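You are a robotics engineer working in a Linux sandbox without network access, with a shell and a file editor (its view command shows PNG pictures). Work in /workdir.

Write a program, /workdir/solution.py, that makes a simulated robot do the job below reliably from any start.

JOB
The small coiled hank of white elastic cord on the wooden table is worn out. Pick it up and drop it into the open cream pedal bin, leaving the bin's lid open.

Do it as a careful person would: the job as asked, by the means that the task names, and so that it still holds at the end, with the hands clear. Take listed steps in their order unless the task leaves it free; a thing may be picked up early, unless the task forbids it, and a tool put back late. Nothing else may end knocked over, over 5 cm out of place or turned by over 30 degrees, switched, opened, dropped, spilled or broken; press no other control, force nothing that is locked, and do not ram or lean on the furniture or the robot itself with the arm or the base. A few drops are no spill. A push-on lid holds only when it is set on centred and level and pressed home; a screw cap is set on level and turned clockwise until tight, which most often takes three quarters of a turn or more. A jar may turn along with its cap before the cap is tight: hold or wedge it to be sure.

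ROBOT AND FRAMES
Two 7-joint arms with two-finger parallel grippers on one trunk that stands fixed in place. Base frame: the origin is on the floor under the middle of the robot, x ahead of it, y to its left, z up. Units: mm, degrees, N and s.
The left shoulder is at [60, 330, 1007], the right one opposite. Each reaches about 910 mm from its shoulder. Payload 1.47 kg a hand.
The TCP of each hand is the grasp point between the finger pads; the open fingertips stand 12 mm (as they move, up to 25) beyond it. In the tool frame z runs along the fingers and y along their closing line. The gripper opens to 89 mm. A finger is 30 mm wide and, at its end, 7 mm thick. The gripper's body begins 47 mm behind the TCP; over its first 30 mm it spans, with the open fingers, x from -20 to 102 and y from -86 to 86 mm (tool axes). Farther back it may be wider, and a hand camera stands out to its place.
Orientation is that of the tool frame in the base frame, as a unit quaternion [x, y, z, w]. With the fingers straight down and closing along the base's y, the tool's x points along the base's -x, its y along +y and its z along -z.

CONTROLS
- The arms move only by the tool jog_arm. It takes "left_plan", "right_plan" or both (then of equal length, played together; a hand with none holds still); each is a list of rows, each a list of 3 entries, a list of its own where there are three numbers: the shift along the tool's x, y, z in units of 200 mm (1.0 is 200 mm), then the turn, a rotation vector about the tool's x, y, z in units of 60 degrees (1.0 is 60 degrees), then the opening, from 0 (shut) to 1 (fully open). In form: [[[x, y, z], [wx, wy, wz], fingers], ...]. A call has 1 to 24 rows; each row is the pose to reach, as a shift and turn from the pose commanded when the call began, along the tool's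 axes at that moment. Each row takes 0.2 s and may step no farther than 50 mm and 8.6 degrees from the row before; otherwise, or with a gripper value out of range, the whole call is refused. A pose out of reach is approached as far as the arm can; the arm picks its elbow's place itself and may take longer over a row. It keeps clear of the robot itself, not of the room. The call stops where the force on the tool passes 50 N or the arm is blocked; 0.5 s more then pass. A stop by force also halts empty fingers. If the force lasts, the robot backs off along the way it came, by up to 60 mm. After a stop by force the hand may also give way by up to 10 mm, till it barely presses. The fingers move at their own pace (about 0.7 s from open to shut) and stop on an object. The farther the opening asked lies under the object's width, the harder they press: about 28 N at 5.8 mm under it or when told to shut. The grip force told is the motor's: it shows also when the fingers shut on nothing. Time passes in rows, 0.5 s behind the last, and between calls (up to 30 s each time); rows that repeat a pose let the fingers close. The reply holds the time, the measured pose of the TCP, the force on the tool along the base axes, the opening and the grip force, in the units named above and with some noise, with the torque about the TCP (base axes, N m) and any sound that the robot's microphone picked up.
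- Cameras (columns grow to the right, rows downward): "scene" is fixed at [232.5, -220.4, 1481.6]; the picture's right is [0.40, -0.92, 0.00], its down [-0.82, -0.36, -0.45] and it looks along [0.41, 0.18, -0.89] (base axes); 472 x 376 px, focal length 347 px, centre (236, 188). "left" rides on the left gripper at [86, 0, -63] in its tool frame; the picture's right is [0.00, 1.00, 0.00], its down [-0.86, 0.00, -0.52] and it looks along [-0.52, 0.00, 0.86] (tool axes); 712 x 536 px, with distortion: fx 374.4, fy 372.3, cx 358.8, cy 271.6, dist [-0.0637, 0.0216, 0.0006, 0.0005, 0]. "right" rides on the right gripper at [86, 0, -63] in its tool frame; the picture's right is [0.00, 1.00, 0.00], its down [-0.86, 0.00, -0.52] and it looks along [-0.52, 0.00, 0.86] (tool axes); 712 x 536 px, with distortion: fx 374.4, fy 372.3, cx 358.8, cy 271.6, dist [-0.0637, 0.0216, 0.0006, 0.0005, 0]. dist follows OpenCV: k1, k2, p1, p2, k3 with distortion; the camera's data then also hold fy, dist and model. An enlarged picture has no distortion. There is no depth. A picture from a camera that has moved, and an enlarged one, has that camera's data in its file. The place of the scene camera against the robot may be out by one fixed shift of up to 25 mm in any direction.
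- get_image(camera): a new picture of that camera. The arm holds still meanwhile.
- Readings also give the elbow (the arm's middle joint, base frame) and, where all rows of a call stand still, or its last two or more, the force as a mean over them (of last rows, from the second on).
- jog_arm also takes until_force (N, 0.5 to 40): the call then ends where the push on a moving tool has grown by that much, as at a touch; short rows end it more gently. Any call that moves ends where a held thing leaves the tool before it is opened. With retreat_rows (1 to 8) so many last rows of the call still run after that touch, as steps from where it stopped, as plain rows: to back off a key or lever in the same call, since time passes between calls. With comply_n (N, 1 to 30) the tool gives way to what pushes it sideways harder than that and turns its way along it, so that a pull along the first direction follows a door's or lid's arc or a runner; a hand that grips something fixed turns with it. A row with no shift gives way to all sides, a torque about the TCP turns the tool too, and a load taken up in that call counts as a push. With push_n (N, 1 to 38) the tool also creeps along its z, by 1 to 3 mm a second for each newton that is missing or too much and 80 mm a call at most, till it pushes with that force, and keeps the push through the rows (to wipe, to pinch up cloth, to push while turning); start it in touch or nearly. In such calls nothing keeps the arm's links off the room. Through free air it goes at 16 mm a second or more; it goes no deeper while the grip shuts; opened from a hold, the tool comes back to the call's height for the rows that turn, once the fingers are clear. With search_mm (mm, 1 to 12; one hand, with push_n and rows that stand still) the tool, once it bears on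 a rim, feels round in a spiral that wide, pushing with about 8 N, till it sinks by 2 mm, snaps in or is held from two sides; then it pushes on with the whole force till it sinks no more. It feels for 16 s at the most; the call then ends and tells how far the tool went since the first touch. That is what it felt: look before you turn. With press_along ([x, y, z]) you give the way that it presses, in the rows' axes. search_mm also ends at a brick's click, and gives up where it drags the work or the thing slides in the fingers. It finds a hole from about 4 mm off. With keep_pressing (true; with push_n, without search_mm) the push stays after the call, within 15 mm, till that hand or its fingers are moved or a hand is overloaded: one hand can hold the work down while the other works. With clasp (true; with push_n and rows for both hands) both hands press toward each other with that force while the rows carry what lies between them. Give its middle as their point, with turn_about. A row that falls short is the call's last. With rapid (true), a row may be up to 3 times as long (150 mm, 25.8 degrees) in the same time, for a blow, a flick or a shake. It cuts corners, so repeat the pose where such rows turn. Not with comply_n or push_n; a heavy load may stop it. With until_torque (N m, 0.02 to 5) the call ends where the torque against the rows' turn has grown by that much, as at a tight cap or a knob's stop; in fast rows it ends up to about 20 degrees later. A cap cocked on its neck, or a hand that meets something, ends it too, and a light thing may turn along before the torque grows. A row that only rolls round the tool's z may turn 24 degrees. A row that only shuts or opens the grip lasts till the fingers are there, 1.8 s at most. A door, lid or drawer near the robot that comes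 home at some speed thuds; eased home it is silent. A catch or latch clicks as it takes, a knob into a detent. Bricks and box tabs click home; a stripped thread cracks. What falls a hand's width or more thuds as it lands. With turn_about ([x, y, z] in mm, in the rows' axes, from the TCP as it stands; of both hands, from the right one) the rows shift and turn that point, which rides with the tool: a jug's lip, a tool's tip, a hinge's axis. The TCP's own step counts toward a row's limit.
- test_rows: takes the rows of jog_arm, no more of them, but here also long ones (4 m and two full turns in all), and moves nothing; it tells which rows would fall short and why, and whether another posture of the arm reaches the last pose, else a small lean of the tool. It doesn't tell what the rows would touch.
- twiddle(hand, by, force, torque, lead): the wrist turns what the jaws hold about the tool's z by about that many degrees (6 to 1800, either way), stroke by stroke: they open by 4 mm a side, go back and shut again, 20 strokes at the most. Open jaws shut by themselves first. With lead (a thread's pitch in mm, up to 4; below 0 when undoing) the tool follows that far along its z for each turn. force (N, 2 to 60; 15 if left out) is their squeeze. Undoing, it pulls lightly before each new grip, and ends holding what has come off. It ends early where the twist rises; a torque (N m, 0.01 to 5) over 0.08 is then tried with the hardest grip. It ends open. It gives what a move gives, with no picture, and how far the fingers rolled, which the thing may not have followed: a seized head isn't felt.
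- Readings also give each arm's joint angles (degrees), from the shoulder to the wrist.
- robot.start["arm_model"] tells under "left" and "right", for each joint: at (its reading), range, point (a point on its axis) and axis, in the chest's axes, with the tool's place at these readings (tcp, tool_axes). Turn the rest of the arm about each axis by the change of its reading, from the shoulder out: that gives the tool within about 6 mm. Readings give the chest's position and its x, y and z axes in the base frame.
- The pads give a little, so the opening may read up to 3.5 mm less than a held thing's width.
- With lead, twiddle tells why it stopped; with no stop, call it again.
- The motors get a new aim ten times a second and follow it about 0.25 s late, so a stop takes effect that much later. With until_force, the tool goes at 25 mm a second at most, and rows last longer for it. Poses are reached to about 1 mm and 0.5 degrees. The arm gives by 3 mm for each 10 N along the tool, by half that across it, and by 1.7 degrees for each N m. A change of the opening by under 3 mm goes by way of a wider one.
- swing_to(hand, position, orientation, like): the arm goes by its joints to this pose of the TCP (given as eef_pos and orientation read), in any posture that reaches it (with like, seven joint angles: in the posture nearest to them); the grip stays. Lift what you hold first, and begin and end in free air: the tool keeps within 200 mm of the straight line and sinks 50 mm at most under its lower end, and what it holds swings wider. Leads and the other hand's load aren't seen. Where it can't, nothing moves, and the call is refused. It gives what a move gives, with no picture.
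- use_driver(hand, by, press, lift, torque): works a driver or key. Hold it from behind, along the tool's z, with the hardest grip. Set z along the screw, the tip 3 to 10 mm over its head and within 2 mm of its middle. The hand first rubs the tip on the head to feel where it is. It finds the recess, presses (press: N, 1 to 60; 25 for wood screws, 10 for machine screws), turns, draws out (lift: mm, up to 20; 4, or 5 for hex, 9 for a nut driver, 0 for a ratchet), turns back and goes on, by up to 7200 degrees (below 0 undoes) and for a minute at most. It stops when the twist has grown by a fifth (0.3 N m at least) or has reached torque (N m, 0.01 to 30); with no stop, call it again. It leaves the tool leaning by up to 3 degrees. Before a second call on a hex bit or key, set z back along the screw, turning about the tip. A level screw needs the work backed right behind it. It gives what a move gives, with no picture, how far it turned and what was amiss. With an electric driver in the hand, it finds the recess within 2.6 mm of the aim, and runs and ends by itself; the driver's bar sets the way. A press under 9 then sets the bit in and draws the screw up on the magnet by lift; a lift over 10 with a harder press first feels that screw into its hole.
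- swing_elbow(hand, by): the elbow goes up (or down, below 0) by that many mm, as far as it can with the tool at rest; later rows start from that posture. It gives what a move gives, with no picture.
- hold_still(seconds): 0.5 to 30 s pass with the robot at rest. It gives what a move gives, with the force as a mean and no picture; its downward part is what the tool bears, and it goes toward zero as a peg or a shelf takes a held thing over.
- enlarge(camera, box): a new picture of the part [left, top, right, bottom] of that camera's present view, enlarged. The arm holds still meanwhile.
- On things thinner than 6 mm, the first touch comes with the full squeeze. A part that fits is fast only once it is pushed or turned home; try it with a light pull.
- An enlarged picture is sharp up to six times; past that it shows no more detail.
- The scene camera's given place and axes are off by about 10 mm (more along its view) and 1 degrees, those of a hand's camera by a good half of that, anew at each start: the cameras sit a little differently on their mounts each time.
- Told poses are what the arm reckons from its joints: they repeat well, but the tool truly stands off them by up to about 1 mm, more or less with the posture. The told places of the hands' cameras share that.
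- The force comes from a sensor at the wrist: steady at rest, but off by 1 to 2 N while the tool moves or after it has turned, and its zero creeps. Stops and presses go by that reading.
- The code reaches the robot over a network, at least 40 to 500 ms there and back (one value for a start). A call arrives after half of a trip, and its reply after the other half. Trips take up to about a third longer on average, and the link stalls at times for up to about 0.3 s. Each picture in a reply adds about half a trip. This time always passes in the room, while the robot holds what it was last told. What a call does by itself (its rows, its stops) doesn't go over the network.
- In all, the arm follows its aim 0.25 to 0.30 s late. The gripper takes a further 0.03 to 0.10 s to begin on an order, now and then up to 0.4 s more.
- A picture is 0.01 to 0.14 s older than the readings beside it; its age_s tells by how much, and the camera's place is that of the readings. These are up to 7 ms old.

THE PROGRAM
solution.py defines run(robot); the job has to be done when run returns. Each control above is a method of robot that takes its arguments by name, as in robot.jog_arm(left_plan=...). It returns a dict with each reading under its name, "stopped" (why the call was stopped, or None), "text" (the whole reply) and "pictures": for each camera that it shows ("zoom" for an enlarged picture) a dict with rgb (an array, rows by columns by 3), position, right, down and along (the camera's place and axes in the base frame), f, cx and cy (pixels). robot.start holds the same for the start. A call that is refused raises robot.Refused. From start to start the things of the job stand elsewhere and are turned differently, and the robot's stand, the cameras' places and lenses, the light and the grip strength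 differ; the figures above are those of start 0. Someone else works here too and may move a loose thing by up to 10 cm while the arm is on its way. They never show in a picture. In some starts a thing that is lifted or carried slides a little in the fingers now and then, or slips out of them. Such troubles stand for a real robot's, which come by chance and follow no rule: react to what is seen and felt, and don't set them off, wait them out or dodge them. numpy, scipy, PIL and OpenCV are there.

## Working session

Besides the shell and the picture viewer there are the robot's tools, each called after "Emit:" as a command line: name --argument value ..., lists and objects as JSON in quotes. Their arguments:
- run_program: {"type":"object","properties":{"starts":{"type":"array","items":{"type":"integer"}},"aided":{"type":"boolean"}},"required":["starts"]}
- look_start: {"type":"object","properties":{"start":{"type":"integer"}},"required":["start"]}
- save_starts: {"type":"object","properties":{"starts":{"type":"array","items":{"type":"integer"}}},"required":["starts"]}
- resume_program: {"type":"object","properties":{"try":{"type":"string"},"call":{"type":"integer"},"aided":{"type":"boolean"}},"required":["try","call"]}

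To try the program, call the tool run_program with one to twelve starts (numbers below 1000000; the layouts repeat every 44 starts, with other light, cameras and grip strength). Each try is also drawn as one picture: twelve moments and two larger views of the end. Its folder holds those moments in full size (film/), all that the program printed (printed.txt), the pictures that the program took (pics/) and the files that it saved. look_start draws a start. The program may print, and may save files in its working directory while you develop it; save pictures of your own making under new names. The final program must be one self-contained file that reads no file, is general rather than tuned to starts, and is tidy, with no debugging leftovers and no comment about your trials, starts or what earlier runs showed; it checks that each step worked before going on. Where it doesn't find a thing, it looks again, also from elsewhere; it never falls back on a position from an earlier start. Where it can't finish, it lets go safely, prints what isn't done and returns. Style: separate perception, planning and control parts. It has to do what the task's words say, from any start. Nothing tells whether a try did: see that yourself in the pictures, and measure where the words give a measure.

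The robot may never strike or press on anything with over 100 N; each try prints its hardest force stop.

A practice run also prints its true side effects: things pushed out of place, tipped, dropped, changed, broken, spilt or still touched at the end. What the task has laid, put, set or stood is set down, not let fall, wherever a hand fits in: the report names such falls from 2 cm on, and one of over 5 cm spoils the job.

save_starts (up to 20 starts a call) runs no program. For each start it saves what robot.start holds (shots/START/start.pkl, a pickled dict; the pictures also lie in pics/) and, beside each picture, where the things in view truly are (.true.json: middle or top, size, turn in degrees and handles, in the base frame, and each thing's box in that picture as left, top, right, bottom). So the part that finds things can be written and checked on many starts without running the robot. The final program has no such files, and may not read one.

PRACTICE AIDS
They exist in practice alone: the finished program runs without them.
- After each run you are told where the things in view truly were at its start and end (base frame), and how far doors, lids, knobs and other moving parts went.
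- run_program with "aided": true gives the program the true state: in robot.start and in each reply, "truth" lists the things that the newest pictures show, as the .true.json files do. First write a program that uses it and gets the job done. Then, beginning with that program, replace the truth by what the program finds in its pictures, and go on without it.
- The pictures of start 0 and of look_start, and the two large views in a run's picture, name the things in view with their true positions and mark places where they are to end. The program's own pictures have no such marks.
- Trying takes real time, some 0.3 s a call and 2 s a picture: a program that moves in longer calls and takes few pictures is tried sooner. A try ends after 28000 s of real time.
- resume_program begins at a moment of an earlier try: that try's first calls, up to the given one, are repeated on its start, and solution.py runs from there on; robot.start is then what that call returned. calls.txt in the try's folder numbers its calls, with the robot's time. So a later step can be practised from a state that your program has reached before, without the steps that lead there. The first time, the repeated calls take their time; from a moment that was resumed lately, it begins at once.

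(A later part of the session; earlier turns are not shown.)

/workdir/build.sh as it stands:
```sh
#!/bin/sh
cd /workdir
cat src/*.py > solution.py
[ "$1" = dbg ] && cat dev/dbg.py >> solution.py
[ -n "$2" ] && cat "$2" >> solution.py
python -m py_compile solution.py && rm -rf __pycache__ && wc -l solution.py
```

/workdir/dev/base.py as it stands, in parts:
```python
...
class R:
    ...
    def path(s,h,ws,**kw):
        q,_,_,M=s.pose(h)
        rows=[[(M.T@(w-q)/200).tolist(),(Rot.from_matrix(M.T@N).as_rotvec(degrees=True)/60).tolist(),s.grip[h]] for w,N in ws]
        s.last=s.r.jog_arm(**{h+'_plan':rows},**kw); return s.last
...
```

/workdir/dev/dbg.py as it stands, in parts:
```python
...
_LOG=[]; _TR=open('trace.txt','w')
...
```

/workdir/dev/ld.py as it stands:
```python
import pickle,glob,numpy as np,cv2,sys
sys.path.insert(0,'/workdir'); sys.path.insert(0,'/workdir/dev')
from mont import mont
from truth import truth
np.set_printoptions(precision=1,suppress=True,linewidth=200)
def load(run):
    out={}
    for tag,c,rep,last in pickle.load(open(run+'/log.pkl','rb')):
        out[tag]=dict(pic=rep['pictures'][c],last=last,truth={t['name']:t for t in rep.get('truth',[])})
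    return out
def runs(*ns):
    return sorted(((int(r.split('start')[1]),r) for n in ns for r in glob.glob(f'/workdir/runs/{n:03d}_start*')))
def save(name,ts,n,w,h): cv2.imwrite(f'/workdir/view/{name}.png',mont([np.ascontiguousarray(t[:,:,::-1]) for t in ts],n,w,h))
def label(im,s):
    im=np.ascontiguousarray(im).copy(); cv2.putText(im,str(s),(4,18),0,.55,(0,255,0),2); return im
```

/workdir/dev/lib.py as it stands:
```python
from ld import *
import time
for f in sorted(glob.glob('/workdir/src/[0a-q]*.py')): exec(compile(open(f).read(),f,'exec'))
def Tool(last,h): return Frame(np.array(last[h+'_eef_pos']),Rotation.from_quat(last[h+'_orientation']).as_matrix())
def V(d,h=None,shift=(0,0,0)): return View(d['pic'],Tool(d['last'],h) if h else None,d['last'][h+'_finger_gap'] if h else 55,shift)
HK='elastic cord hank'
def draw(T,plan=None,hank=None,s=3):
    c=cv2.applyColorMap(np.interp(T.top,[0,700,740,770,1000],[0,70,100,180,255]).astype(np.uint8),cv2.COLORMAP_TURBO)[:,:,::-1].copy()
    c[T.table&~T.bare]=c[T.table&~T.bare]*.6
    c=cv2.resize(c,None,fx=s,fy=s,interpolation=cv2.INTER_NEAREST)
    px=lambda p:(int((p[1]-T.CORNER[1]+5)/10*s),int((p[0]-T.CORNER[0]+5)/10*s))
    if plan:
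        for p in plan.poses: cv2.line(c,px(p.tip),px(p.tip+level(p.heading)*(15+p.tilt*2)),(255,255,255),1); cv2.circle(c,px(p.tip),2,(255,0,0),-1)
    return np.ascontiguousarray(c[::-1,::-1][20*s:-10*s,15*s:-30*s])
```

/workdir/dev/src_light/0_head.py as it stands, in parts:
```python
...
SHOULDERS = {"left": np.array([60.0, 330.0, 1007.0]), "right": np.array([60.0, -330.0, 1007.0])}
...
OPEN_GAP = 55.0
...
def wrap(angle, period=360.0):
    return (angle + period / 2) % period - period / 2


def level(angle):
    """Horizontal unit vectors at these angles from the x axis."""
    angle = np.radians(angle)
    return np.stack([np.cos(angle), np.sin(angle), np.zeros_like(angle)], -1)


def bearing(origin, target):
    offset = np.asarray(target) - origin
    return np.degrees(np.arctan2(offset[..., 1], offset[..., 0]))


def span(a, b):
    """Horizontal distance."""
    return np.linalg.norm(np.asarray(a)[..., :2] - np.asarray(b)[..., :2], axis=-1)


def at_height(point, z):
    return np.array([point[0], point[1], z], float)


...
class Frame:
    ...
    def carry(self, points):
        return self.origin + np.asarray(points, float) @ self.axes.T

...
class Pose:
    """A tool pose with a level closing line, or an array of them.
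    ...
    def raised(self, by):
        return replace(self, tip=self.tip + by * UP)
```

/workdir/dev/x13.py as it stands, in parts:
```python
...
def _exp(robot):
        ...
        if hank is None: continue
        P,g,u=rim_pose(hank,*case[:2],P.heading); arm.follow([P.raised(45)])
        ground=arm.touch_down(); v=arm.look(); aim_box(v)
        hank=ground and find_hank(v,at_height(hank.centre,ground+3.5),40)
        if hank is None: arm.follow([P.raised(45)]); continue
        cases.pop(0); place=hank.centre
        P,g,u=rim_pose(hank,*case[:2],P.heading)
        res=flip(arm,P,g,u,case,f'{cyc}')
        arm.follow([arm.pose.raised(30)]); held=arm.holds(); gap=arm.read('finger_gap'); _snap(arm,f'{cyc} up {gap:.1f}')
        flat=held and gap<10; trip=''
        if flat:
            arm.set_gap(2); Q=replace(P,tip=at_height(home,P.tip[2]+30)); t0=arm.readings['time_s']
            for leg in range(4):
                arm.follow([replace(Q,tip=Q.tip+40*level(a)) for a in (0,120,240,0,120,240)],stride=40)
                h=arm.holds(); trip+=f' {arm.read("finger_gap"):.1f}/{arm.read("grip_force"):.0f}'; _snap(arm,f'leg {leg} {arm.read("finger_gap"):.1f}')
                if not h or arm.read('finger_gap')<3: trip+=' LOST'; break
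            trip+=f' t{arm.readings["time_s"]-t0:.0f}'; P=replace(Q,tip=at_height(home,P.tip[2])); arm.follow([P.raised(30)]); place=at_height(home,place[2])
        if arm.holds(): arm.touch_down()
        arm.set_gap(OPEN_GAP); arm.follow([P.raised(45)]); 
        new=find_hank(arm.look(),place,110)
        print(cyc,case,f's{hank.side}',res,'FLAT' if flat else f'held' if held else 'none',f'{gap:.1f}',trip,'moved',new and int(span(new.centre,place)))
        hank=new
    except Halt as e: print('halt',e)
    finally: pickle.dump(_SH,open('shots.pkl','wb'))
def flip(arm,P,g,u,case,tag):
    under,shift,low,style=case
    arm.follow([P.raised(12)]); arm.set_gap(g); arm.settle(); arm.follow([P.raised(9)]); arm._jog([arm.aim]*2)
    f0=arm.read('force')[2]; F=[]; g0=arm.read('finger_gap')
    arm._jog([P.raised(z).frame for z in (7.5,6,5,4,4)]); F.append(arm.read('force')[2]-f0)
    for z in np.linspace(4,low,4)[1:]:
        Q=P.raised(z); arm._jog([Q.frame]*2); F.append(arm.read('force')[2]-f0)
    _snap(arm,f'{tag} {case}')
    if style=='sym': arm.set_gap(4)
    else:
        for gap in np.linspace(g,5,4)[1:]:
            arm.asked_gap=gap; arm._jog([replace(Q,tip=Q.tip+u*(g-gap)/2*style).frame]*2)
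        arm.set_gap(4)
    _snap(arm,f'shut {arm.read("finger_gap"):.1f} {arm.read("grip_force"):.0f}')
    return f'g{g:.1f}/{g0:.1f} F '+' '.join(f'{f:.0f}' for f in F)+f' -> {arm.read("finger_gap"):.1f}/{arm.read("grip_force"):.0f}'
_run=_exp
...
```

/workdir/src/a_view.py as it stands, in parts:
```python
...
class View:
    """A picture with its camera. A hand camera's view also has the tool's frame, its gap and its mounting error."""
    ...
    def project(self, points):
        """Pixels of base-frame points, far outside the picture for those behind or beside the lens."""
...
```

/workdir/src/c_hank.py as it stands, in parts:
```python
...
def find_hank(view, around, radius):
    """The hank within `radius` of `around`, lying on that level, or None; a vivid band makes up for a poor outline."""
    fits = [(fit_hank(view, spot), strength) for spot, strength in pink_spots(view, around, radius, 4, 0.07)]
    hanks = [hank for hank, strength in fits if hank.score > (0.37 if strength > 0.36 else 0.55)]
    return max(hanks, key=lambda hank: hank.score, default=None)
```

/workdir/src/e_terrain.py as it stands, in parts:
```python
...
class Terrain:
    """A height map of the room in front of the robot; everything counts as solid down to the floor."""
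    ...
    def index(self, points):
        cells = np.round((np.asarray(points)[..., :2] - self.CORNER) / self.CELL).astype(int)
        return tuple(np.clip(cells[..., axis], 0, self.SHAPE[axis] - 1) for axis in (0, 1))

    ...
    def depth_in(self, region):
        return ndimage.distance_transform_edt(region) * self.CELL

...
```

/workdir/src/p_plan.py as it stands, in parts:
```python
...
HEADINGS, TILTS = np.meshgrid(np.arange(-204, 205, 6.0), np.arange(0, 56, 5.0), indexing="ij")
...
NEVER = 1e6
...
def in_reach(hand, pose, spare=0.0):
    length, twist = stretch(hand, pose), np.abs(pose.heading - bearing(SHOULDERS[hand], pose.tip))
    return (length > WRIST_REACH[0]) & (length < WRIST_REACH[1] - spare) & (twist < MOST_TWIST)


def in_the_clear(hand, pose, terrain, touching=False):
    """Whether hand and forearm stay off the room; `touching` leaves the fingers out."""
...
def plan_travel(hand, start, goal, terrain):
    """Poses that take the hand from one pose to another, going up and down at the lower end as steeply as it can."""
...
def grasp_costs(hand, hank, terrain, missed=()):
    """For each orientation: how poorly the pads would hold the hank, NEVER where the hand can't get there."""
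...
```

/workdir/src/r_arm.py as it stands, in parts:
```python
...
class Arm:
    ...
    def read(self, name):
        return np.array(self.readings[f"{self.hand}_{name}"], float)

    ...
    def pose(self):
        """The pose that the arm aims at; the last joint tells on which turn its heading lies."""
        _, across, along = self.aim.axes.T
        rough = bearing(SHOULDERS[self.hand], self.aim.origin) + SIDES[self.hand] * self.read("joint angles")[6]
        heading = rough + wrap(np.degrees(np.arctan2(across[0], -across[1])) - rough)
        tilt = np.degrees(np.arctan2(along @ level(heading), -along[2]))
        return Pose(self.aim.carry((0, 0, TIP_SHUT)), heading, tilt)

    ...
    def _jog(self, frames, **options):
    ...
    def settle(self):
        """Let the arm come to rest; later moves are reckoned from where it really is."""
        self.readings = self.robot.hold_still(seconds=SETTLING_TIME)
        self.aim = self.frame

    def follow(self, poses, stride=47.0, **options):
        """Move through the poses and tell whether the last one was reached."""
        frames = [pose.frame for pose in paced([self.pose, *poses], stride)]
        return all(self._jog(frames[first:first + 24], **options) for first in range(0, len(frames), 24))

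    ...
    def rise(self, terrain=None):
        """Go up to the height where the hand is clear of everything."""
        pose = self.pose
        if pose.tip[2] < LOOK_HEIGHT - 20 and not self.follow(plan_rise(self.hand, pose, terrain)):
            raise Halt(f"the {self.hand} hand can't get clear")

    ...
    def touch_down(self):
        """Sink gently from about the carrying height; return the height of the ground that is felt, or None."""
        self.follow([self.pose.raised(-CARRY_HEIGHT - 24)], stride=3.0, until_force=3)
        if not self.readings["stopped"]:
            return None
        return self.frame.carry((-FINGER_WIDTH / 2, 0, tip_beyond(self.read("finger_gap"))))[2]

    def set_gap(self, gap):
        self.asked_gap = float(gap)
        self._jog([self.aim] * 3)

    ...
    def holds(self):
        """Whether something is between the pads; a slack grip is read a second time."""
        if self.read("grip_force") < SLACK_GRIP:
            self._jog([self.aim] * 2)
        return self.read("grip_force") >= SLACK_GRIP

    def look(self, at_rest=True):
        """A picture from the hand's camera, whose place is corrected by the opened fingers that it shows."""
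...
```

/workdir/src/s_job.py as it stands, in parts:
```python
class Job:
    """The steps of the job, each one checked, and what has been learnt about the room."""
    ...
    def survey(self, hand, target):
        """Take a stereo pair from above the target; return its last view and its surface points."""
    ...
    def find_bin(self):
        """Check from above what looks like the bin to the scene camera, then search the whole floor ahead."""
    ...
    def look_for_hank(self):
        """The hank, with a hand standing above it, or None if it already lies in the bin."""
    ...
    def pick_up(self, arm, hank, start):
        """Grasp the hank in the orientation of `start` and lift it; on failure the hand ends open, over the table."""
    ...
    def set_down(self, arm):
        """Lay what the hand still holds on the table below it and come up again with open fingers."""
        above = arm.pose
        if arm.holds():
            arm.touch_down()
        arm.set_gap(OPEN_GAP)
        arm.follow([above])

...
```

View /workdir/view/t.png

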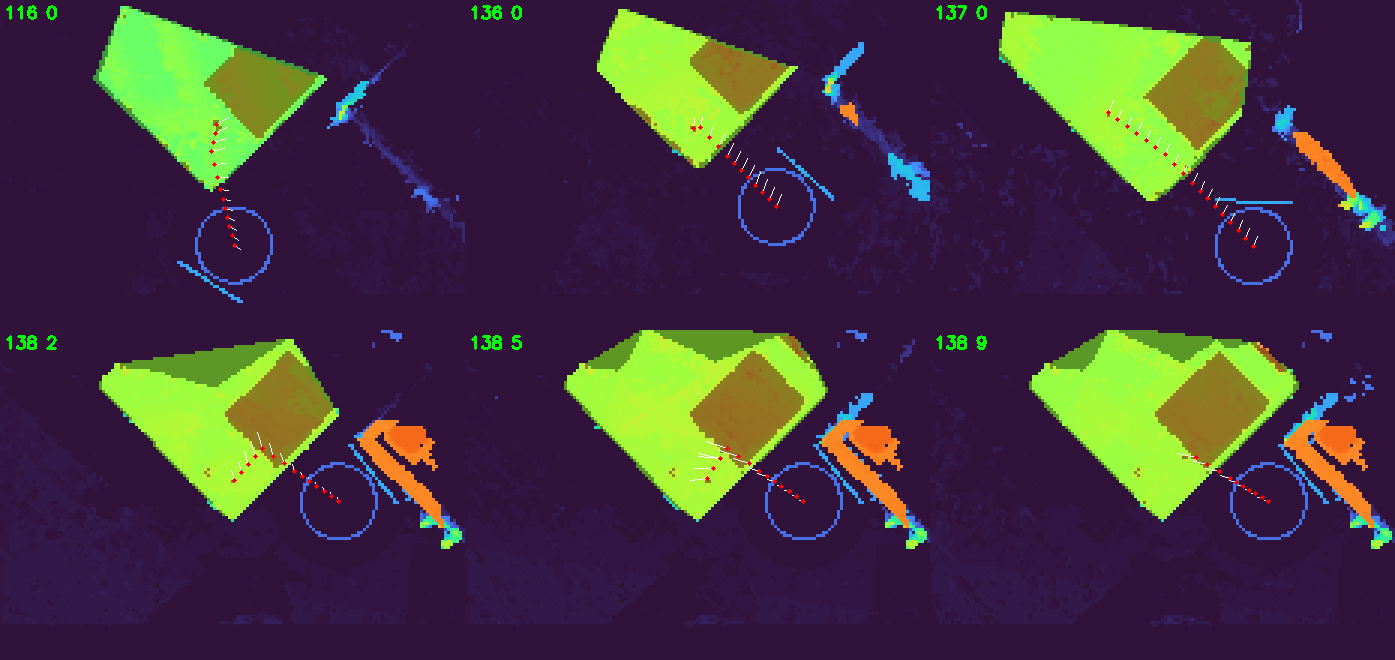

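```bash
cd /workdir && grep -A6 "^drop(" runs/058_start138/trace.txt | cut -c1-200 | head -24; echo; awk '/^pick_up\(/{n++} n>=10 && n<=13' runs/058_start138/trace.txt | grep -v "survey\|hold_still\|get_image\|swing" | cut -c1-170 | head -70
```

```text
drop(right, Plan(right>None cost 0.13 n 20 Pose([694.2  61.7 795.4] 18 10)..Pose([ 622. -284.  380.] 18 0))) ...
    #155 t237.0 jog_arm right n4 [790.4, -33.2, 818.7] ask 22.3 gap 22.0 gf 0.1 F [0.0, 0.0, 0.3] el [ 324. -218. 1086.] stopped in row 4 (right hand): the held thing left the tool; the comma 
  follow(right, [4: ..Pose([800.  -30.  795.4] 18 20)]) -> False
    #156 t238.2 jog_arm right n2 [790.3, -33.1, 818.6] ask 22.3 gap 22.0 gf 0.1 F [0.2, 0.2, 0.1] el [ 324. -218. 1086.]  
  holds(right) -> False
  #157 t239.6 jog_arm right n3 [790.3, -33.0, 818.6] ask 55.0 gap 54.8 gf 0.0 F [-0.1, 0.1, 0.2] el [ 324. -218. 1086.]  
drop -> False
--
drop(right, Plan(right>None cost 0.76 n 20 Pose([699.   37.5 793.9] 96 20)..Pose([ 622. -284.  380.] 72 0))) ...
    #296 t456.1 jog_arm right n5 [795.9, -42.0, 815.4] ask 21.6 gap 21.5 gf 0.0 F [-0.1, 0.0, 0.2] el [ 348. -262. 1042.] stopped in row 5 (right hand): the held thing left the tool; the comma 
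  follow(right, [4: ..Pose([800.  -30.  793.9] 72 30)]) -> False
    #297 t457.2 jog_arm right n2 [795.7, -42.0, 815.3] ask 21.6 gap 21.5 gf 0.1 F [0.0, -0.1, -0.3] el [ 348. -262. 1042.]  
  holds(right) -> False
  #298 t458.9 jog_arm right n3 [795.8, -42.1, 815.3] ask 55.0 gap 55.7 gf 0.0 F [-0.1, 0.0, -0.1] el [ 348. -262. 1042.]  
drop -> False
--
drop(right, Plan(right>None cost 0.13 n 20 Pose([695.7  61.9 795.7] 18 10)..Pose([ 622. -284.  380.] 18 0))) ...
    #427 t657.4 jog_arm right n4 [791.9, -44.7, 816.9] ask 21.8 gap 21.5 gf 0.0 F [0.1, -0.2, 0.7] el [ 331. -221. 1063.] stopped in row 4 (right hand): the held thing left the tool; the comma 
  follow(right, [4: ..Pose([820.  -60.  795.7] 18 20)]) -> False
    #428 t659.3 jog_arm right n2 [793.0, -45.3, 819.5] ask 21.8 gap 21.5 gf 0.1 F [0.2, 0.1, 0.0] el [ 332. -221. 1062.]  
  holds(right) -> False
  #429 t661.0 jog_arm right n3 [793.0, -45.3, 819.4] ask 55.0 gap 54.8 gf 0.1 F [0.1, -0.2, -0.2] el [ 332. -221. 1062.]  
drop -> False

pick_up(right, Hank([770.6 -43.6 761.6] yaw -106 side -1 sc 0.50), Pose([770.6 -43.6 803.1] 78 25)) ...
  plan_travel(right, Pose([ 735.4  -87.3 1074.8] 22 30), Pose([772.7 -33.4 811. ] 78 25)) -> [9: ..Pose([772.7 -33.4 811. ] 78 25)]
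    #443 t684.1 jog_arm right n10 [769.7, -44.4, 832.9] ask 55.0 gap 54.8 gf 0.1 F [0.0, 0.0, -0.6] el [ 342. -266. 1076.]  
  follow(right, [9: ..Pose([772.7 -33.4 811. ] 78 25)]) -> True
  find_hank([770.6 -43.6 761.6], 40) -> Hank([770.9 -43.9 761.6] yaw 10 side 1 sc 0.61)
pick_up -> False
look_for_hank() ...
    plan_travel(right, Pose([771.9 -34.3 810.4] 78 25), Pose([ 725.8  -53.5 1075. ] 23 30)) -> [9: ..Pose([ 725.8  -53.5 1075. ] 23 30)]
      #446 t689.1 jog_arm right n10 [713.0, -58.2, 1096.6] ask 55.0 gap 54.8 gf 0.0 F [0.1, 0.1, -0.2] el [ 213. -263. 1254.]  
    follow(right, [9: ..Pose([ 725.8  -53.5 1075. ] 23 30)]) -> True
      #450 t693.3 jog_arm right n2 [723.1, -94.1, 1097.4] ask 55.0 gap 54.8 gf 0.1 F [-0.1, 0.1, 0.1] el [ 215. -273. 1255.]  
    follow(right, [Pose([ 735.4  -90.2 1075. ] 22 30)]) -> True
  find_hank([770.6 -43.6 748.8], 400) -> Hank([771.3 -44.2 748.8] yaw 22 side 1 sc 0.52)
  find_hank([771.3 -44.2 761.2], 60) -> Hank([771.1 -45.2 761.2] yaw 22 side 1 sc 0.52)
look_for_hank -> Hank([771.1 -45.2 761.2] yaw 22 side 1 sc 0.52)
plan_job(Hank([771.1 -45.2 761.2] yaw 22 side 1 sc 0.52), right, [], False) -> Plan(right>None cost 0.56 n 16 Pose([771.1 -45.2 802.7] -18 20)..Pose([ 622. -284.  380.] -
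pick_up(right, Hank([771.1 -45.2 761.2] yaw 22 side 1 sc 0.52), Pose([771.1 -45.2 802.7] -18 20)) ...
  plan_travel(right, Pose([ 735.9  -90.1 1074.9] 22 30), Pose([780.2 -48.  809.4] -18 20)) -> [8: ..Pose([780.2 -48.  809.4] -18 20)]
    #453 t700.3 jog_arm right n8 [770.9, -44.7, 832.8] ask 55.0 gap 54.8 gf 0.1 F [0.0, -0.4, -0.6] el [ 307. -192. 1099.]  
  follow(right, [8: ..Pose([780.2 -48.  809.4] -18 20)]) -> True
  find_hank([771.1 -45.2 761.2], 40) -> Hank([772.1 -46.1 761.2] yaw 22 side 1 sc 0.46)
    #456 t703.4 jog_arm right n1 [772.9, -45.9, 832.3] ask 55.0 gap 54.8 gf 0.0 F [0.0, -0.1, -0.2] el [ 309. -193. 1097.]  
  follow(right, [Pose([781.2 -48.8 809.4] -18 20)]) -> True
      #457 t707.7 jog_arm right n24 [773.2, -45.1, 787.2] ask 55.0 gap 54.8 gf 0.5 F [0.3, -0.2, 1.1] el [ 314. -191. 1076.] stopped in row 18 (right hand): the force on 
    follow(right, [Pose([781.2 -48.8 740.4] -18 20)]) -> False
  touch_down(right) -> 761.1
  find_hank([772.1 -46.1 764.6], 40) -> None
  #460 t711.3 jog_arm right n3 [772.8, -45.9, 787.3] ask 55.0 gap 54.8 gf 0.5 F [0.3, -0.2, 0.5] el [ 314. -192. 1078.]  
    #461 t713.0 jog_arm right n1 [772.8, -46.4, 831.4] ask 55.0 gap 54.8 gf 0.0 F [0.1, 0.0, 0.1] el [ 308. -193. 1098.]  
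  follow(right, [Pose([781.2 -48.8 809.4] -18 20)]) -> True
pick_up -> False
look_for_hank() ...
    plan_travel(right, Pose([781.2 -48.8 809.4] -18 20), Pose([ 734.6  -67.  1075. ] 21 30)) -> [8: ..Pose([ 734.6  -67.  1075. ] 21 30)]
      #462 t716.0 jog_arm right n8 [722.2, -71.6, 1096.0] ask 55.0 gap 54.8 gf 0.1 F [0.2, 0.0, 0.0] el [ 218. -266. 1251.]  
    follow(right, [8: ..Pose([ 734.6  -67.  1075. ] 21 30)]) -> True
      #466 t721.0 jog_arm right n2 [723.7, -95.8, 1097.1] ask 55.0 gap 54.8 gf 0.0 F [0.1, -0.1, -0.1] el [ 216. -275. 1255.]  
    follow(right, [Pose([ 735.8  -91.7 1075. ] 22 30)]) -> True
  find_hank([771.1 -45.2 748.8], 400) -> Hank([770.7 -44.9 748.8] yaw 20 side 1 sc 0.52)
  find_hank([770.7 -44.9 761.1], 60) -> Hank([770.2 -46.2 761.1] yaw 22 side 1 sc 0.52)
look_for_hank -> Hank([770.2 -46.2 761.1] yaw 22 side 1 sc 0.52)
plan_job(Hank([770.2 -46.2 761.1] yaw 22 side 1 sc 0.52), right, [Pose([771.1 -45.2 802.7] -18 20)], False) -> Plan(right>None cost 0.60 n 16 Pose([770.2 -46.2 802.6] -6 
pick_up(right, Hank([770.2 -46.2 761.1] yaw 22 side 1 sc 0.52), Pose([770.2 -46.2 802.6] -6 15)) ...
  plan_travel(right, Pose([ 735.4  -91.3 1075. ] 22 30), Pose([780.2 -46.6 808. ] -6 15)) -> [8: ..Pose([780.2 -46.6 808. ] -6 15)]
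    #469 t728.1 jog_arm right n8 [772.9, -45.3, 831.6] ask 55.0 gap 54.8 gf 0.0 F [0.1, -0.1, -0.3] el [ 321. -207. 1082.]  
  follow(right, [8: ..Pose([780.2 -46.6 808. ] -6 15)]) -> True
  find_hank([770.2 -46.2 761.1], 40) -> Hank([772.2 -46.1 761.1] yaw 18 side 1 sc 0.47)
    #472 t731.3 jog_arm right n1 [777.6, -46.1, 832.2] ask 55.0 gap 54.8 gf 0.0 F [0.2, 0.0, 0.1] el [ 325. -208. 1068.]  
  follow(right, [Pose([784.  -46.6 808. ] -6 15)]) -> True
      #473 t735.6 jog_arm right n24 [777.7, -46.0, 786.3] ask 55.0 gap 54.8 gf 0.1 F [-0.2, -0.1, 1.0] el [ 327. -207. 1053.] stopped in row 19 (right hand): the force on
    follow(right, [Pose([784.  -46.6 739. ] -6 15)]) -> False
  touch_down(right) -> 760.9
  find_hank([772.2 -46.1 764.4], 40) -> None
  #476 t739.8 jog_arm right n3 [777.8, -45.9, 786.5] ask 55.0 gap 54.8 gf 0.5 F [-0.5, -0.5, 0.9] el [ 327. -207. 1053.]  
    #477 t740.7 jog_arm right n1 [776.8, -46.1, 829.9] ask 55.0 gap 54.8 gf 0.1 F [0.0, -0.1, -1.3] el [ 324. -208. 1069.]  
  follow(right, [Pose([784.  -46.6 808. ] -6 15)]) -> True
pick_up -> False
look_for_hank() ...
    plan_travel(right, Pose([784.  -46.6 808. ] -6 15), Pose([ 737.4  -64.8 1075. ] 21 30)) -> [8: ..Pose([ 737.4  -64.8 1075. ] 21 30)]
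      #478 t743.1 jog_arm right n8 [724.1, -69.8, 1096.7] ask 55.0 gap 54.8 gf 0.1 F [0.1, 0.1, 0.4] el [ 221. -267. 1249.]  
    follow(right, [8: ..Pose([ 737.4  -64.8 1075. ] 21 30)]) -> True
      #482 t747.4 jog_arm right n2 [722.2, -97.2, 1097.4] ask 55.0 gap 54.8 gf 0.0 F [0.2, 0.0, 0.3] el [ 211. -273. 1257.]  
    follow(right, [Pose([ 734.9  -92.6 1075. ] 22 30)]) -> True
  find_hank([770.2 -46.2 748.8], 400) -> Hank([772.1 -42.7 748.8] yaw -106 side -1 sc 0.53)
  find_hank([772.1 -42.7 759.1], 60) -> Hank([772.  -43.7 759.1] yaw -106 side -1 sc 0.53)
look_for_hank -> Hank([772.  -43.7 759.1] yaw -106 side -1 sc 0.53)
plan_job(Hank([772.  -43.7 759.1] yaw -106 side -1 sc 0.53), right, [Pose([770.6 -43.6 803.1] 78 25)], False) -> Plan(right>None cost 2.69 n 16 Pose([772.  -43.7 800.6] 4
pick_up(right, Hank([772.  -43.7 759.1] yaw -106 side -1 sc 0.53), Pose([772.  -43.7 800.6] 42 15)) ...
  plan_travel(right, Pose([ 734.1  -92.6 1075.4] 22 30), Pose([778.1 -37.6 805.9] 42 15)) -> [8: ..Pose([778.1 -37.6 805.9] 42 15)]
    #485 t755.0 jog_arm right n8 [773.6, -40.8, 832.0] ask 55.0 gap 54.8 gf 0.0 F [0.2, 0.2, 0.2] el [ 330. -234. 1088.]  
  follow(right, [8: ..Pose([778.1 -37.6 805.9] 42 15)]) -> True
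```

```bash
cd /workdir && python - <<'E'
import sys; sys.path.insert(0,'dev')
from lib import *
L=pickle.load(open('runs/058_start138/log.pkl','rb'))
ims=[]
for n,name,k,rep,last in L:
    if n in (452,455,459,475,487,491) or (n>490 and len(ims)<8 and name=='get_image' and k['camera']=='right' and last['right_eef_pos'][2]<900):
        v=View(rep['pictures'][k['camera']]); p=v.project(np.array([771,-44,758.])).astype(int); w=int(60*v.focal[0]/np.linalg.norm(v.origin-[771,-44,758]))
        ims.append(label(cv2.resize(v.rgb[max(p[1]-w,0):p[1]+w,max(p[0]-w,0):p[0]+w],(330,330)),n))
save('t',ims[:8],4,330,330)
E
```

```text
(no output)
```

View /workdir/view/t.png

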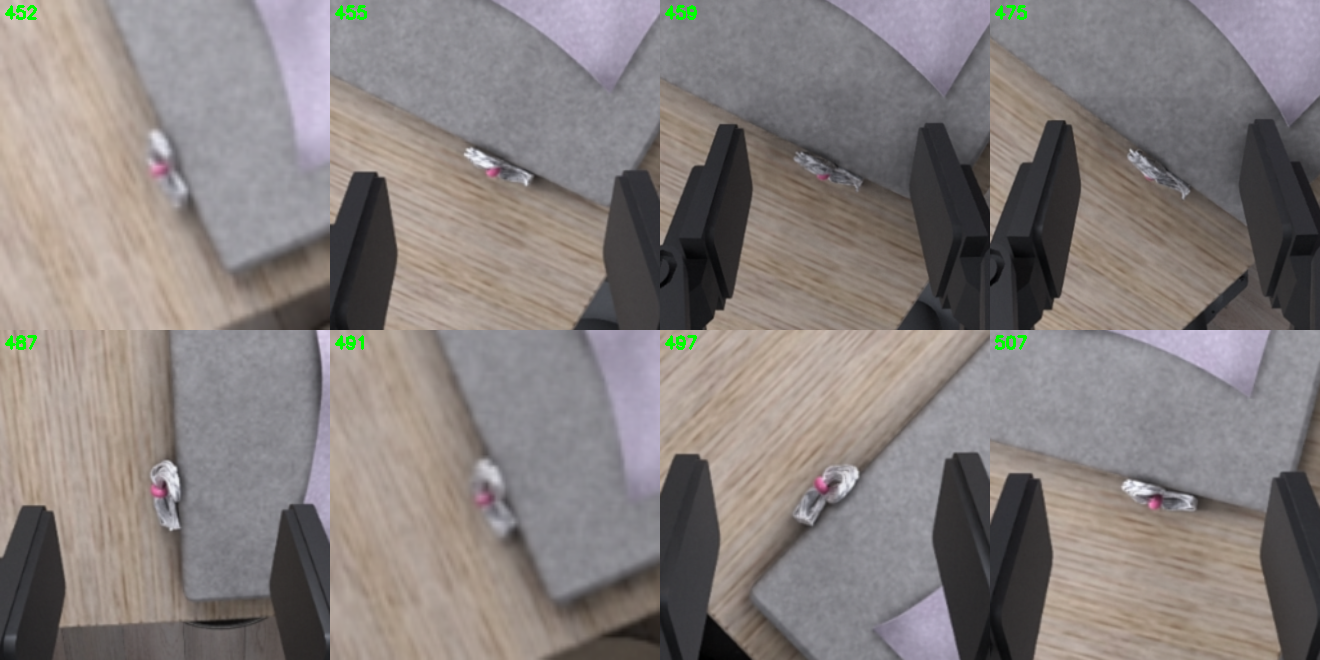

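```bash
cd /workdir && ls -d runs/054*; grep -h "gap 6\.[0-9] gf" runs/054*/trace.txt | awk '{print $2,$3,$5,$(NF>0?9:9),$10,$11,$12,$13,$14}' | head -40; cat runs/054*/res.txt 2>/dev/null | cut -c1-200 | head -30
```

```text
runs/054_start101
runs/054_start103
runs/054_start21
t281.6 jog_arm n3 ask 0.0 gap 6.5 gf 27.5
t282.8 jog_arm n3 ask 0.0 gap 6.5 gf 27.2
t284.2 jog_arm n3 ask 0.0 gap 6.5 gf 27.1
t287.3 jog_arm n12 ask 0.0 gap 6.1 gf 26.7
t288.8 jog_arm n3 ask 0.0 gap 6.1 gf 27.0
t291.8 jog_arm n12 ask 0.0 gap 6.1 gf 26.5
t293.3 jog_arm n3 ask 0.0 gap 6.1 gf 26.3
t296.3 jog_arm n12 ask 0.0 gap 6.1 gf 26.5
t297.8 jog_arm n3 ask 0.0 gap 6.1 gf 26.9
t301.0 jog_arm n12 ask 0.0 gap 6.1 gf 26.6
t302.4 jog_arm n3 ask 0.0 gap 6.1 gf 26.3
t305.5 jog_arm n12 ask 0.0 gap 6.1 gf 26.8
t306.9 jog_arm n3 ask 0.0 gap 6.1 gf 26.7
home [690.   10.  744.7] 126.3014581273465 706.6116330771805
C0 tail top 112 carry 90 LOST turn 3.7 20.9[-31,149,229] j6 -78.3 stopped in row 15 (left hand): the held thing left the tool;
   moved 208
1 no pick
   moved 0
2 no pick
   moved 0
3 no pick
   moved 1
4 no pick
   moved 0
5 no pick
   moved 1
6 no pick
   moved 0
7 no pick
   moved 0
8 no pick
   moved 0
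9 no pick
home [670.   50.  749.2] 140.0 671.1929677819934
0 no pick
   moved 51
C1 tail top 112 carry 90 LOST turn 3.7 22.8[10,-149,32] j6 -89.2 stopped in row 15 (left hand): the held thing left the tool;
   moved 31
C2 loop top 112 carry 90 LOST turn 4.9 23.6[-62,-200,33] j6 -93.0 stopped in row 15 (left hand): the arm was blocked; the comm
   moved 90
C3 loop top 112 carry 90 LOST turn 4.1 25.3[-11,-0,23] j6 -93.2 stopped in row 15 (left hand): the arm was blocked; the comm
   moved 10
C4 loop top 112 carry 90 LOST turn 4.0 25.6[-4,1,24] j6 -93.4 stopped in row 15 (left hand): the arm was blocked; the comm
```

```bash
cd /workdir && cat > dev/x14.py <<'E'

# ---- experiment: flat-face grip against edge pinch, same squeeze, same carry
_SH=[]
def _snap(arm,tag):
    r=arm.robot.enlarge(camera=arm.hand,box=_BOX[0])
    _SH.append((tag,r['pictures']['zoom']['rgb'][::2,::2])); _LOG.clear()
_BOX=[None]
def aim_box(view):
    p=view.project(view.tool.carry((0,0,16))); _BOX[0]=[int(p[0]-96),int(p[1]-72),int(p[0]+96),int(p[1]+72)]
def rim_pose(hank,under,shift,heading):
    out=hank.yaw+hank.side*-49
    u=level(heading+90); u=u*np.sign(u@level(out)); o=hank.outline-hank.centre
    a,bb=(o@u).max(),(o@u).min(); al=o@level(heading)
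    return Pose(at_height(hank.centre+u*((a+bb)/2+shift)+level(heading)*(al.max()+al.min())/2,hank.ground),heading,0.),a-bb-under,u
def trip(arm,home,z,flat):
    Q=replace(arm.pose,tip=at_height(home,z)); res=''; t=0
    for leg in range(4):
        t0=arm.readings['time_s']; arm.follow([replace(Q,tip=Q.tip+35*level(a)) for a in (0,120,240,0,120,240)],stride=35); t+=arm.readings['time_s']-t0
        h=arm.holds(); res+=f' {arm.read("finger_gap"):.1f}/{arm.read("grip_force"):.0f}'
        if flat: _snap(arm,f'leg {leg} {arm.read("finger_gap"):.1f}')
        if not h: return res+f' LOST t{t:.1f}'
    arm.follow([Q]); return res+f' KEPT t{t:.1f}'
def _exp(robot):
    job=Job(robot); _LOG.clear()
    for arm in job.arms.values(): arm.set_gap(OPEN_GAP); arm.rise()
    job.find_bin(); place=None; hand=None; home=None; S=SHOULDERS['left']; arm=job.arms['left']; hank=None
    try:
      for cyc in range(18):
        if hank is None:
            job.hand,job.place=hand,place; hank=job.look_for_hank(); hand=job.hand
            if hank is None: break
            T=job.terrain=Terrain(job.clouds.values(),job.bin,job.table_height)
            if hand!='left': job.survey('left',hank.centre); hand='left'
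        if home is None:
            d=T.depth_in(T.bare).clip(0,150)-(span(T.cells,S)-580).clip(min=0)-1e3*~T.bare-(220-T.depth_in(T.top<800)).clip(min=0); home=T.cells.reshape(-1,3)[d.argmax()]; print('home',home,d.max())
        place=hank.centre; b=bearing(S,hank.centre)
        P,g,u=rim_pose(hank,2.2,0.7,b+wrap(hank.yaw-49+90-b,180))
        way=hank.side==1 and span(hank.centre,home)<110 and in_reach('left',P) and in_the_clear('left',P,T,True) and T.depth_in(T.bare)[T.index(hank.centre)]>35 and plan_travel('left',arm.pose,P.raised(45),T)
        if not way:
            c=grasp_costs('left',hank,T); k=np.unravel_index(c.argmin(),c.shape)
            if c.min()>=NEVER: print('no grasp'); break
            above=Pose(at_height(hank.centre,hank.ground+45),HEADINGS[k],TILTS[k])
            if job.pick_up(arm,hank,above):
                print(cyc,f's{hank.side} EDGE',trip(arm,home,home[2]+35,False)); place=at_height(home,place[2])
                job.set_down(arm)
        else:
            arm.follow(way); hank=find_hank(arm.look(),hank.centre,40)
            if hank is None or hank.side!=1: hank=None; continue
            P,g,u=rim_pose(hank,2.2,0.7,P.heading); arm.follow([P.raised(45)])
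            ground=arm.touch_down(); v=arm.look(); aim_box(v)
            hank=ground and find_hank(v,at_height(hank.centre,ground+3.5),40)
            if hank is None: arm.follow([P.raised(45)]); continue
            P,g,u=rim_pose(hank,2.2,0.7,P.heading)
            res=flip(arm,P,g,u)
            arm.follow([arm.pose.raised(35)]); held=arm.holds(); gap=arm.read('finger_gap')
            if held and gap<10:
                _snap(arm,f'{cyc} up {gap:.1f}'); print(cyc,res,'FLAT',trip(arm,home,home[2]+35,True)); place=at_height(home,place[2])
            else: print(cyc,res,'held' if held else 'none',f'{gap:.1f}')
            job.set_down(arm)
        arm.follow([arm.pose.raised(10)]); hank=find_hank(arm.look(),place,110)
    except Halt as e: print('halt',e)
    finally: pickle.dump(_SH,open('shots.pkl','wb'))
def flip(arm,P,g,u):
    arm.follow([P.raised(12)]); arm.set_gap(g); arm.settle(); arm.follow([P.raised(9)]); arm._jog([arm.aim]*2)
    f0=arm.read('force')[2]; F=[]
    arm._jog([P.raised(z).frame for z in (7.5,6,5,4,4)]); F.append(arm.read('force')[2]-f0)
    for z in (2.9,1.8,0.7):
        arm._jog([P.raised(z).frame]*2); F.append(arm.read('force')[2]-f0)
        if F[-1]>3.5: break
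    arm.set_gap(4)
    return 'F '+' '.join(f'{f:.0f}' for f in F)+f' -> {arm.read("finger_gap"):.1f}/{arm.read("grip_force"):.0f}'
_run=_exp
_print=print; _OUT=open('res.txt','w')
def print(*a,file=_OUT,flush=True): _print(*a,file=file,flush=True)
E
./build.sh dbg dev/x14.py
```

```text
1318 solution.py
```

Emit:
run_program --starts '[3,15,21,89,101,103]'

```text
start 3: the program ran to its end; ended at 900 s after 628 calls; force stops 0; side effects: none; picture: runs/061_start3/film.png
truly, at the start (base frame, mm): elastic cord hank middle [464.0, 632.0, 753.0], turned -26.0 degrees; pedal bin middle [581.0, -58.0, 172.0], turned 77.0 degrees; die press lever middle [584.0, 768.0, 881.0], turned to -0.0 degrees (shut 0.0, open 36.0)
truly, at the end (base frame, mm): elastic cord hank middle [402.0, 511.0, 753.0], turned -137.0 degrees; pedal bin middle [581.0, -58.0, 172.0], turned 77.0 degrees; stiff felt square middle [629.0, 665.0, 751.0], turned -51.0 degrees; cotton square middle [736.0, 502.0, 763.0], its own corners [[590.0, 500.0, 764.0], [726.0, 362.0, 763.0], [868.0, 499.0, 763.0], [732.0, 637.0, 763.0]], 100% lying open; wool pressing mat middle [737.0, 508.0, 756.0], turned -45.0 degrees; tailor's chalk middle [338.0, 808.0, 753.0], turned -25.0 degrees; die press lever middle [584.0, 768.0, 881.0], turned to -0.0 degrees (shut 0.0, open 36.0); stiff felt square middle [677.0, 713.0, 751.0], turned -42.0 degrees
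truly, parts that move: die press lever turns from 0 (shut) to 36 (open) degrees: -0 at the start, -0 to -0 on the way, -0 at the end

start 15: the program ran to its end; ended at 956 s after 615 calls; force stops 0; side effects: none; picture: runs/061_start15/film.png
truly, at the start (base frame, mm): elastic cord hank middle [452.0, 266.0, 753.0], turned 1.0 degrees; pedal bin middle [531.0, -401.0, 172.0], turned 128.0 degrees; cotton square middle [675.0, 34.0, 763.0], its own corners [[571.0, 136.0, 764.0], [569.0, -58.0, 763.0], [767.0, -61.0, 763.0], [768.0, 133.0, 763.0]], 100% lying open; wool pressing mat middle [680.0, 38.0, 756.0], turned -90.0 degrees; stiff felt square middle [715.0, 225.0, 751.0], turned -96.0 degrees; die press lever middle [756.0, 330.0, 881.0], turned to -0.0 degrees (shut 0.0, open 36.0); stiff felt square middle [783.0, 225.0, 751.0], turned -87.0 degrees
truly, at the end (base frame, mm): elastic cord hank middle [551.0, 385.0, 752.0], turned 21.0 degrees; pedal bin middle [531.0, -401.0, 172.0], turned 128.0 degrees; stiff felt square middle [715.0, 225.0, 751.0], turned -96.0 degrees; wool pressing mat middle [680.0, 38.0, 756.0], turned -90.0 degrees; cotton square middle [675.0, 34.0, 763.0], its own corners [[571.0, 136.0, 764.0], [569.0, -58.0, 763.0], [767.0, -61.0, 763.0], [768.0, 133.0, 763.0]], 100% lying open
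truly, parts that move: die press lever turns from 0 (shut) to 36 (open) degrees: -0 at the start, -0 to -0 on the way, -0 at the end

start 21: the program ran to its end; ended at 928 s after 623 calls; force stops 0; side effects: none; picture: runs/061_start21/film.png
truly, at the start (base frame, mm): elastic cord hank middle [737.0, 348.0, 753.0], turned -48.0 degrees; pedal bin middle [433.0, -171.0, 172.0], turned -109.0 degrees
truly, at the end (base frame, mm): elastic cord hank middle [632.0, 397.0, 752.0], turned 176.0 degrees; pedal bin middle [433.0, -171.0, 172.0], turned -109.0 degrees; tailor's chalk middle [861.0, 582.0, 753.0], turned -70.0 degrees; stiff felt square middle [965.0, 275.0, 751.0], turned -96.0 degrees; die press lever middle [1006.0, 380.0, 881.0], turned to -0.0 degrees (shut 0.0, open 36.0); stiff felt square middle [1033.0, 275.0, 751.0], turned -87.0 degrees; cotton square middle [925.0, 84.0, 763.0], its own corners [[821.0, 185.0, 764.0], [819.0, -8.0, 763.0], [1017.0, -11.0, 763.0], [1018.0, 182.0, 763.0]], 100% lying open; wool pressing mat middle [930.0, 88.0, 756.0], turned -90.0 degrees
truly, parts that move: die press lever turns from 0 (shut) to 36 (open) degrees: -0 at the start, -0 to -0 on the way, -0 at the end

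start 89: the program ran to its end; ended at 993 s after 674 calls; force stops 0; side effects: none; picture: runs/061_start89/film.png
truly, at the start (base frame, mm): elastic cord hank middle [675.0, 309.0, 753.0], turned -128.0 degrees; pedal bin middle [340.0, -431.0, 172.0], turned 28.0 degrees; cotton square middle [775.0, 34.0, 763.0], its own corners [[671.0, 136.0, 764.0], [669.0, -58.0, 763.0], [867.0, -61.0, 763.0], [868.0, 133.0, 763.0]], 100% lying open; wool pressing mat middle [780.0, 38.0, 756.0], turned -90.0 degrees; stiff felt square middle [815.0, 225.0, 751.0], turned -96.0 degrees
truly, at the end (base frame, mm): elastic cord hank middle [467.0, 238.0, 752.0], turned 172.0 degrees; pedal bin middle [340.0, -431.0, 172.0], turned 28.0 degrees; stiff felt square middle [815.0, 225.0, 751.0], turned -96.0 degrees; cotton square middle [775.0, 34.0, 763.0], its own corners [[671.0, 136.0, 764.0], [669.0, -58.0, 763.0], [867.0, -61.0, 763.0], [868.0, 133.0, 763.0]], 100% lying open; wool pressing mat middle [780.0, 38.0, 756.0], turned -90.0 degrees; die press lever middle [856.0, 330.0, 881.0], turned to -0.0 degrees (shut 0.0, open 36.0); tailor's chalk middle [711.0, 532.0, 753.0], turned -70.0 degrees; stiff felt square middle [883.0, 225.0, 751.0], turned -87.0 degrees; stiff felt square middle [951.0, 225.0, 751.0], turned -78.0 degrees
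truly, parts that move: die press lever turns from 0 (shut) to 36 (open) degrees: -0 at the start, -0 to -0 on the way, -0 at the end

start 101: the program ran to its end; ended at 324 s after 197 calls; force stops 0; side effects: elastic hank on the floor; picture: runs/061_start101/film.png
truly, at the start (base frame, mm): elastic cord hank middle [759.0, 61.0, 753.0], turned 98.0 degrees; pedal bin middle [729.0, -303.0, 172.0], turned 151.0 degrees
truly, at the end (base frame, mm): elastic cord hank middle [596.0, 174.0, 3.0], turned -146.0 degrees; pedal bin middle [729.0, -303.0, 172.0], turned 151.0 degrees

start 103: the program ran to its end; ended at 1005 s after 614 calls; force stops 0; side effects: none; picture: runs/061_start103/film.png
truly, at the start (base frame, mm): elastic cord hank middle [452.0, 266.0, 753.0], turned 1.0 degrees; pedal bin middle [531.0, -401.0, 172.0], turned 128.0 degrees; cotton square middle [675.0, 34.0, 763.0], its own corners [[571.0, 135.0, 764.0], [569.0, -58.0, 763.0], [766.0, -61.0, 763.0], [768.0, 133.0, 763.0]], 100% lying open; wool pressing mat middle [680.0, 38.0, 756.0], turned -90.0 degrees; stiff felt square middle [715.0, 225.0, 751.0], turned -96.0 degrees; stiff felt square middle [783.0, 225.0, 751.0], turned -87.0 degrees; stiff felt square middle [851.0, 225.0, 751.0], turned -78.0 degrees
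truly, at the end (base frame, mm): elastic cord hank middle [499.0, 312.0, 753.0], turned -134.0 degrees; pedal bin middle [531.0, -401.0, 172.0], turned 128.0 degrees; stiff felt square middle [715.0, 225.0, 751.0], turned -96.0 degrees; tailor's chalk middle [611.0, 532.0, 753.0], turned -70.0 degrees; stiff felt square middle [783.0, 225.0, 751.0], turned -87.0 degrees; cotton square middle [675.0, 34.0, 763.0], its own corners [[571.0, 135.0, 764.0], [569.0, -58.0, 763.0], [766.0, -61.0, 763.0], [768.0, 133.0, 763.0]], 100% lying open; wool pressing mat middle [680.0, 38.0, 756.0], turned -90.0 degrees; stiff felt square middle [851.0, 225.0, 751.0], turned -78.0 degrees
truly, parts that move: die press lever turns from 0 (shut) to 36 (open) degrees: -0 at the start, -0 to -0 on the way, -0 at the end; iron heat dial turns from 0 (shut) to 270 (open) degrees: 0 at the start, 0 to 0 on the way, 0 at the end
```

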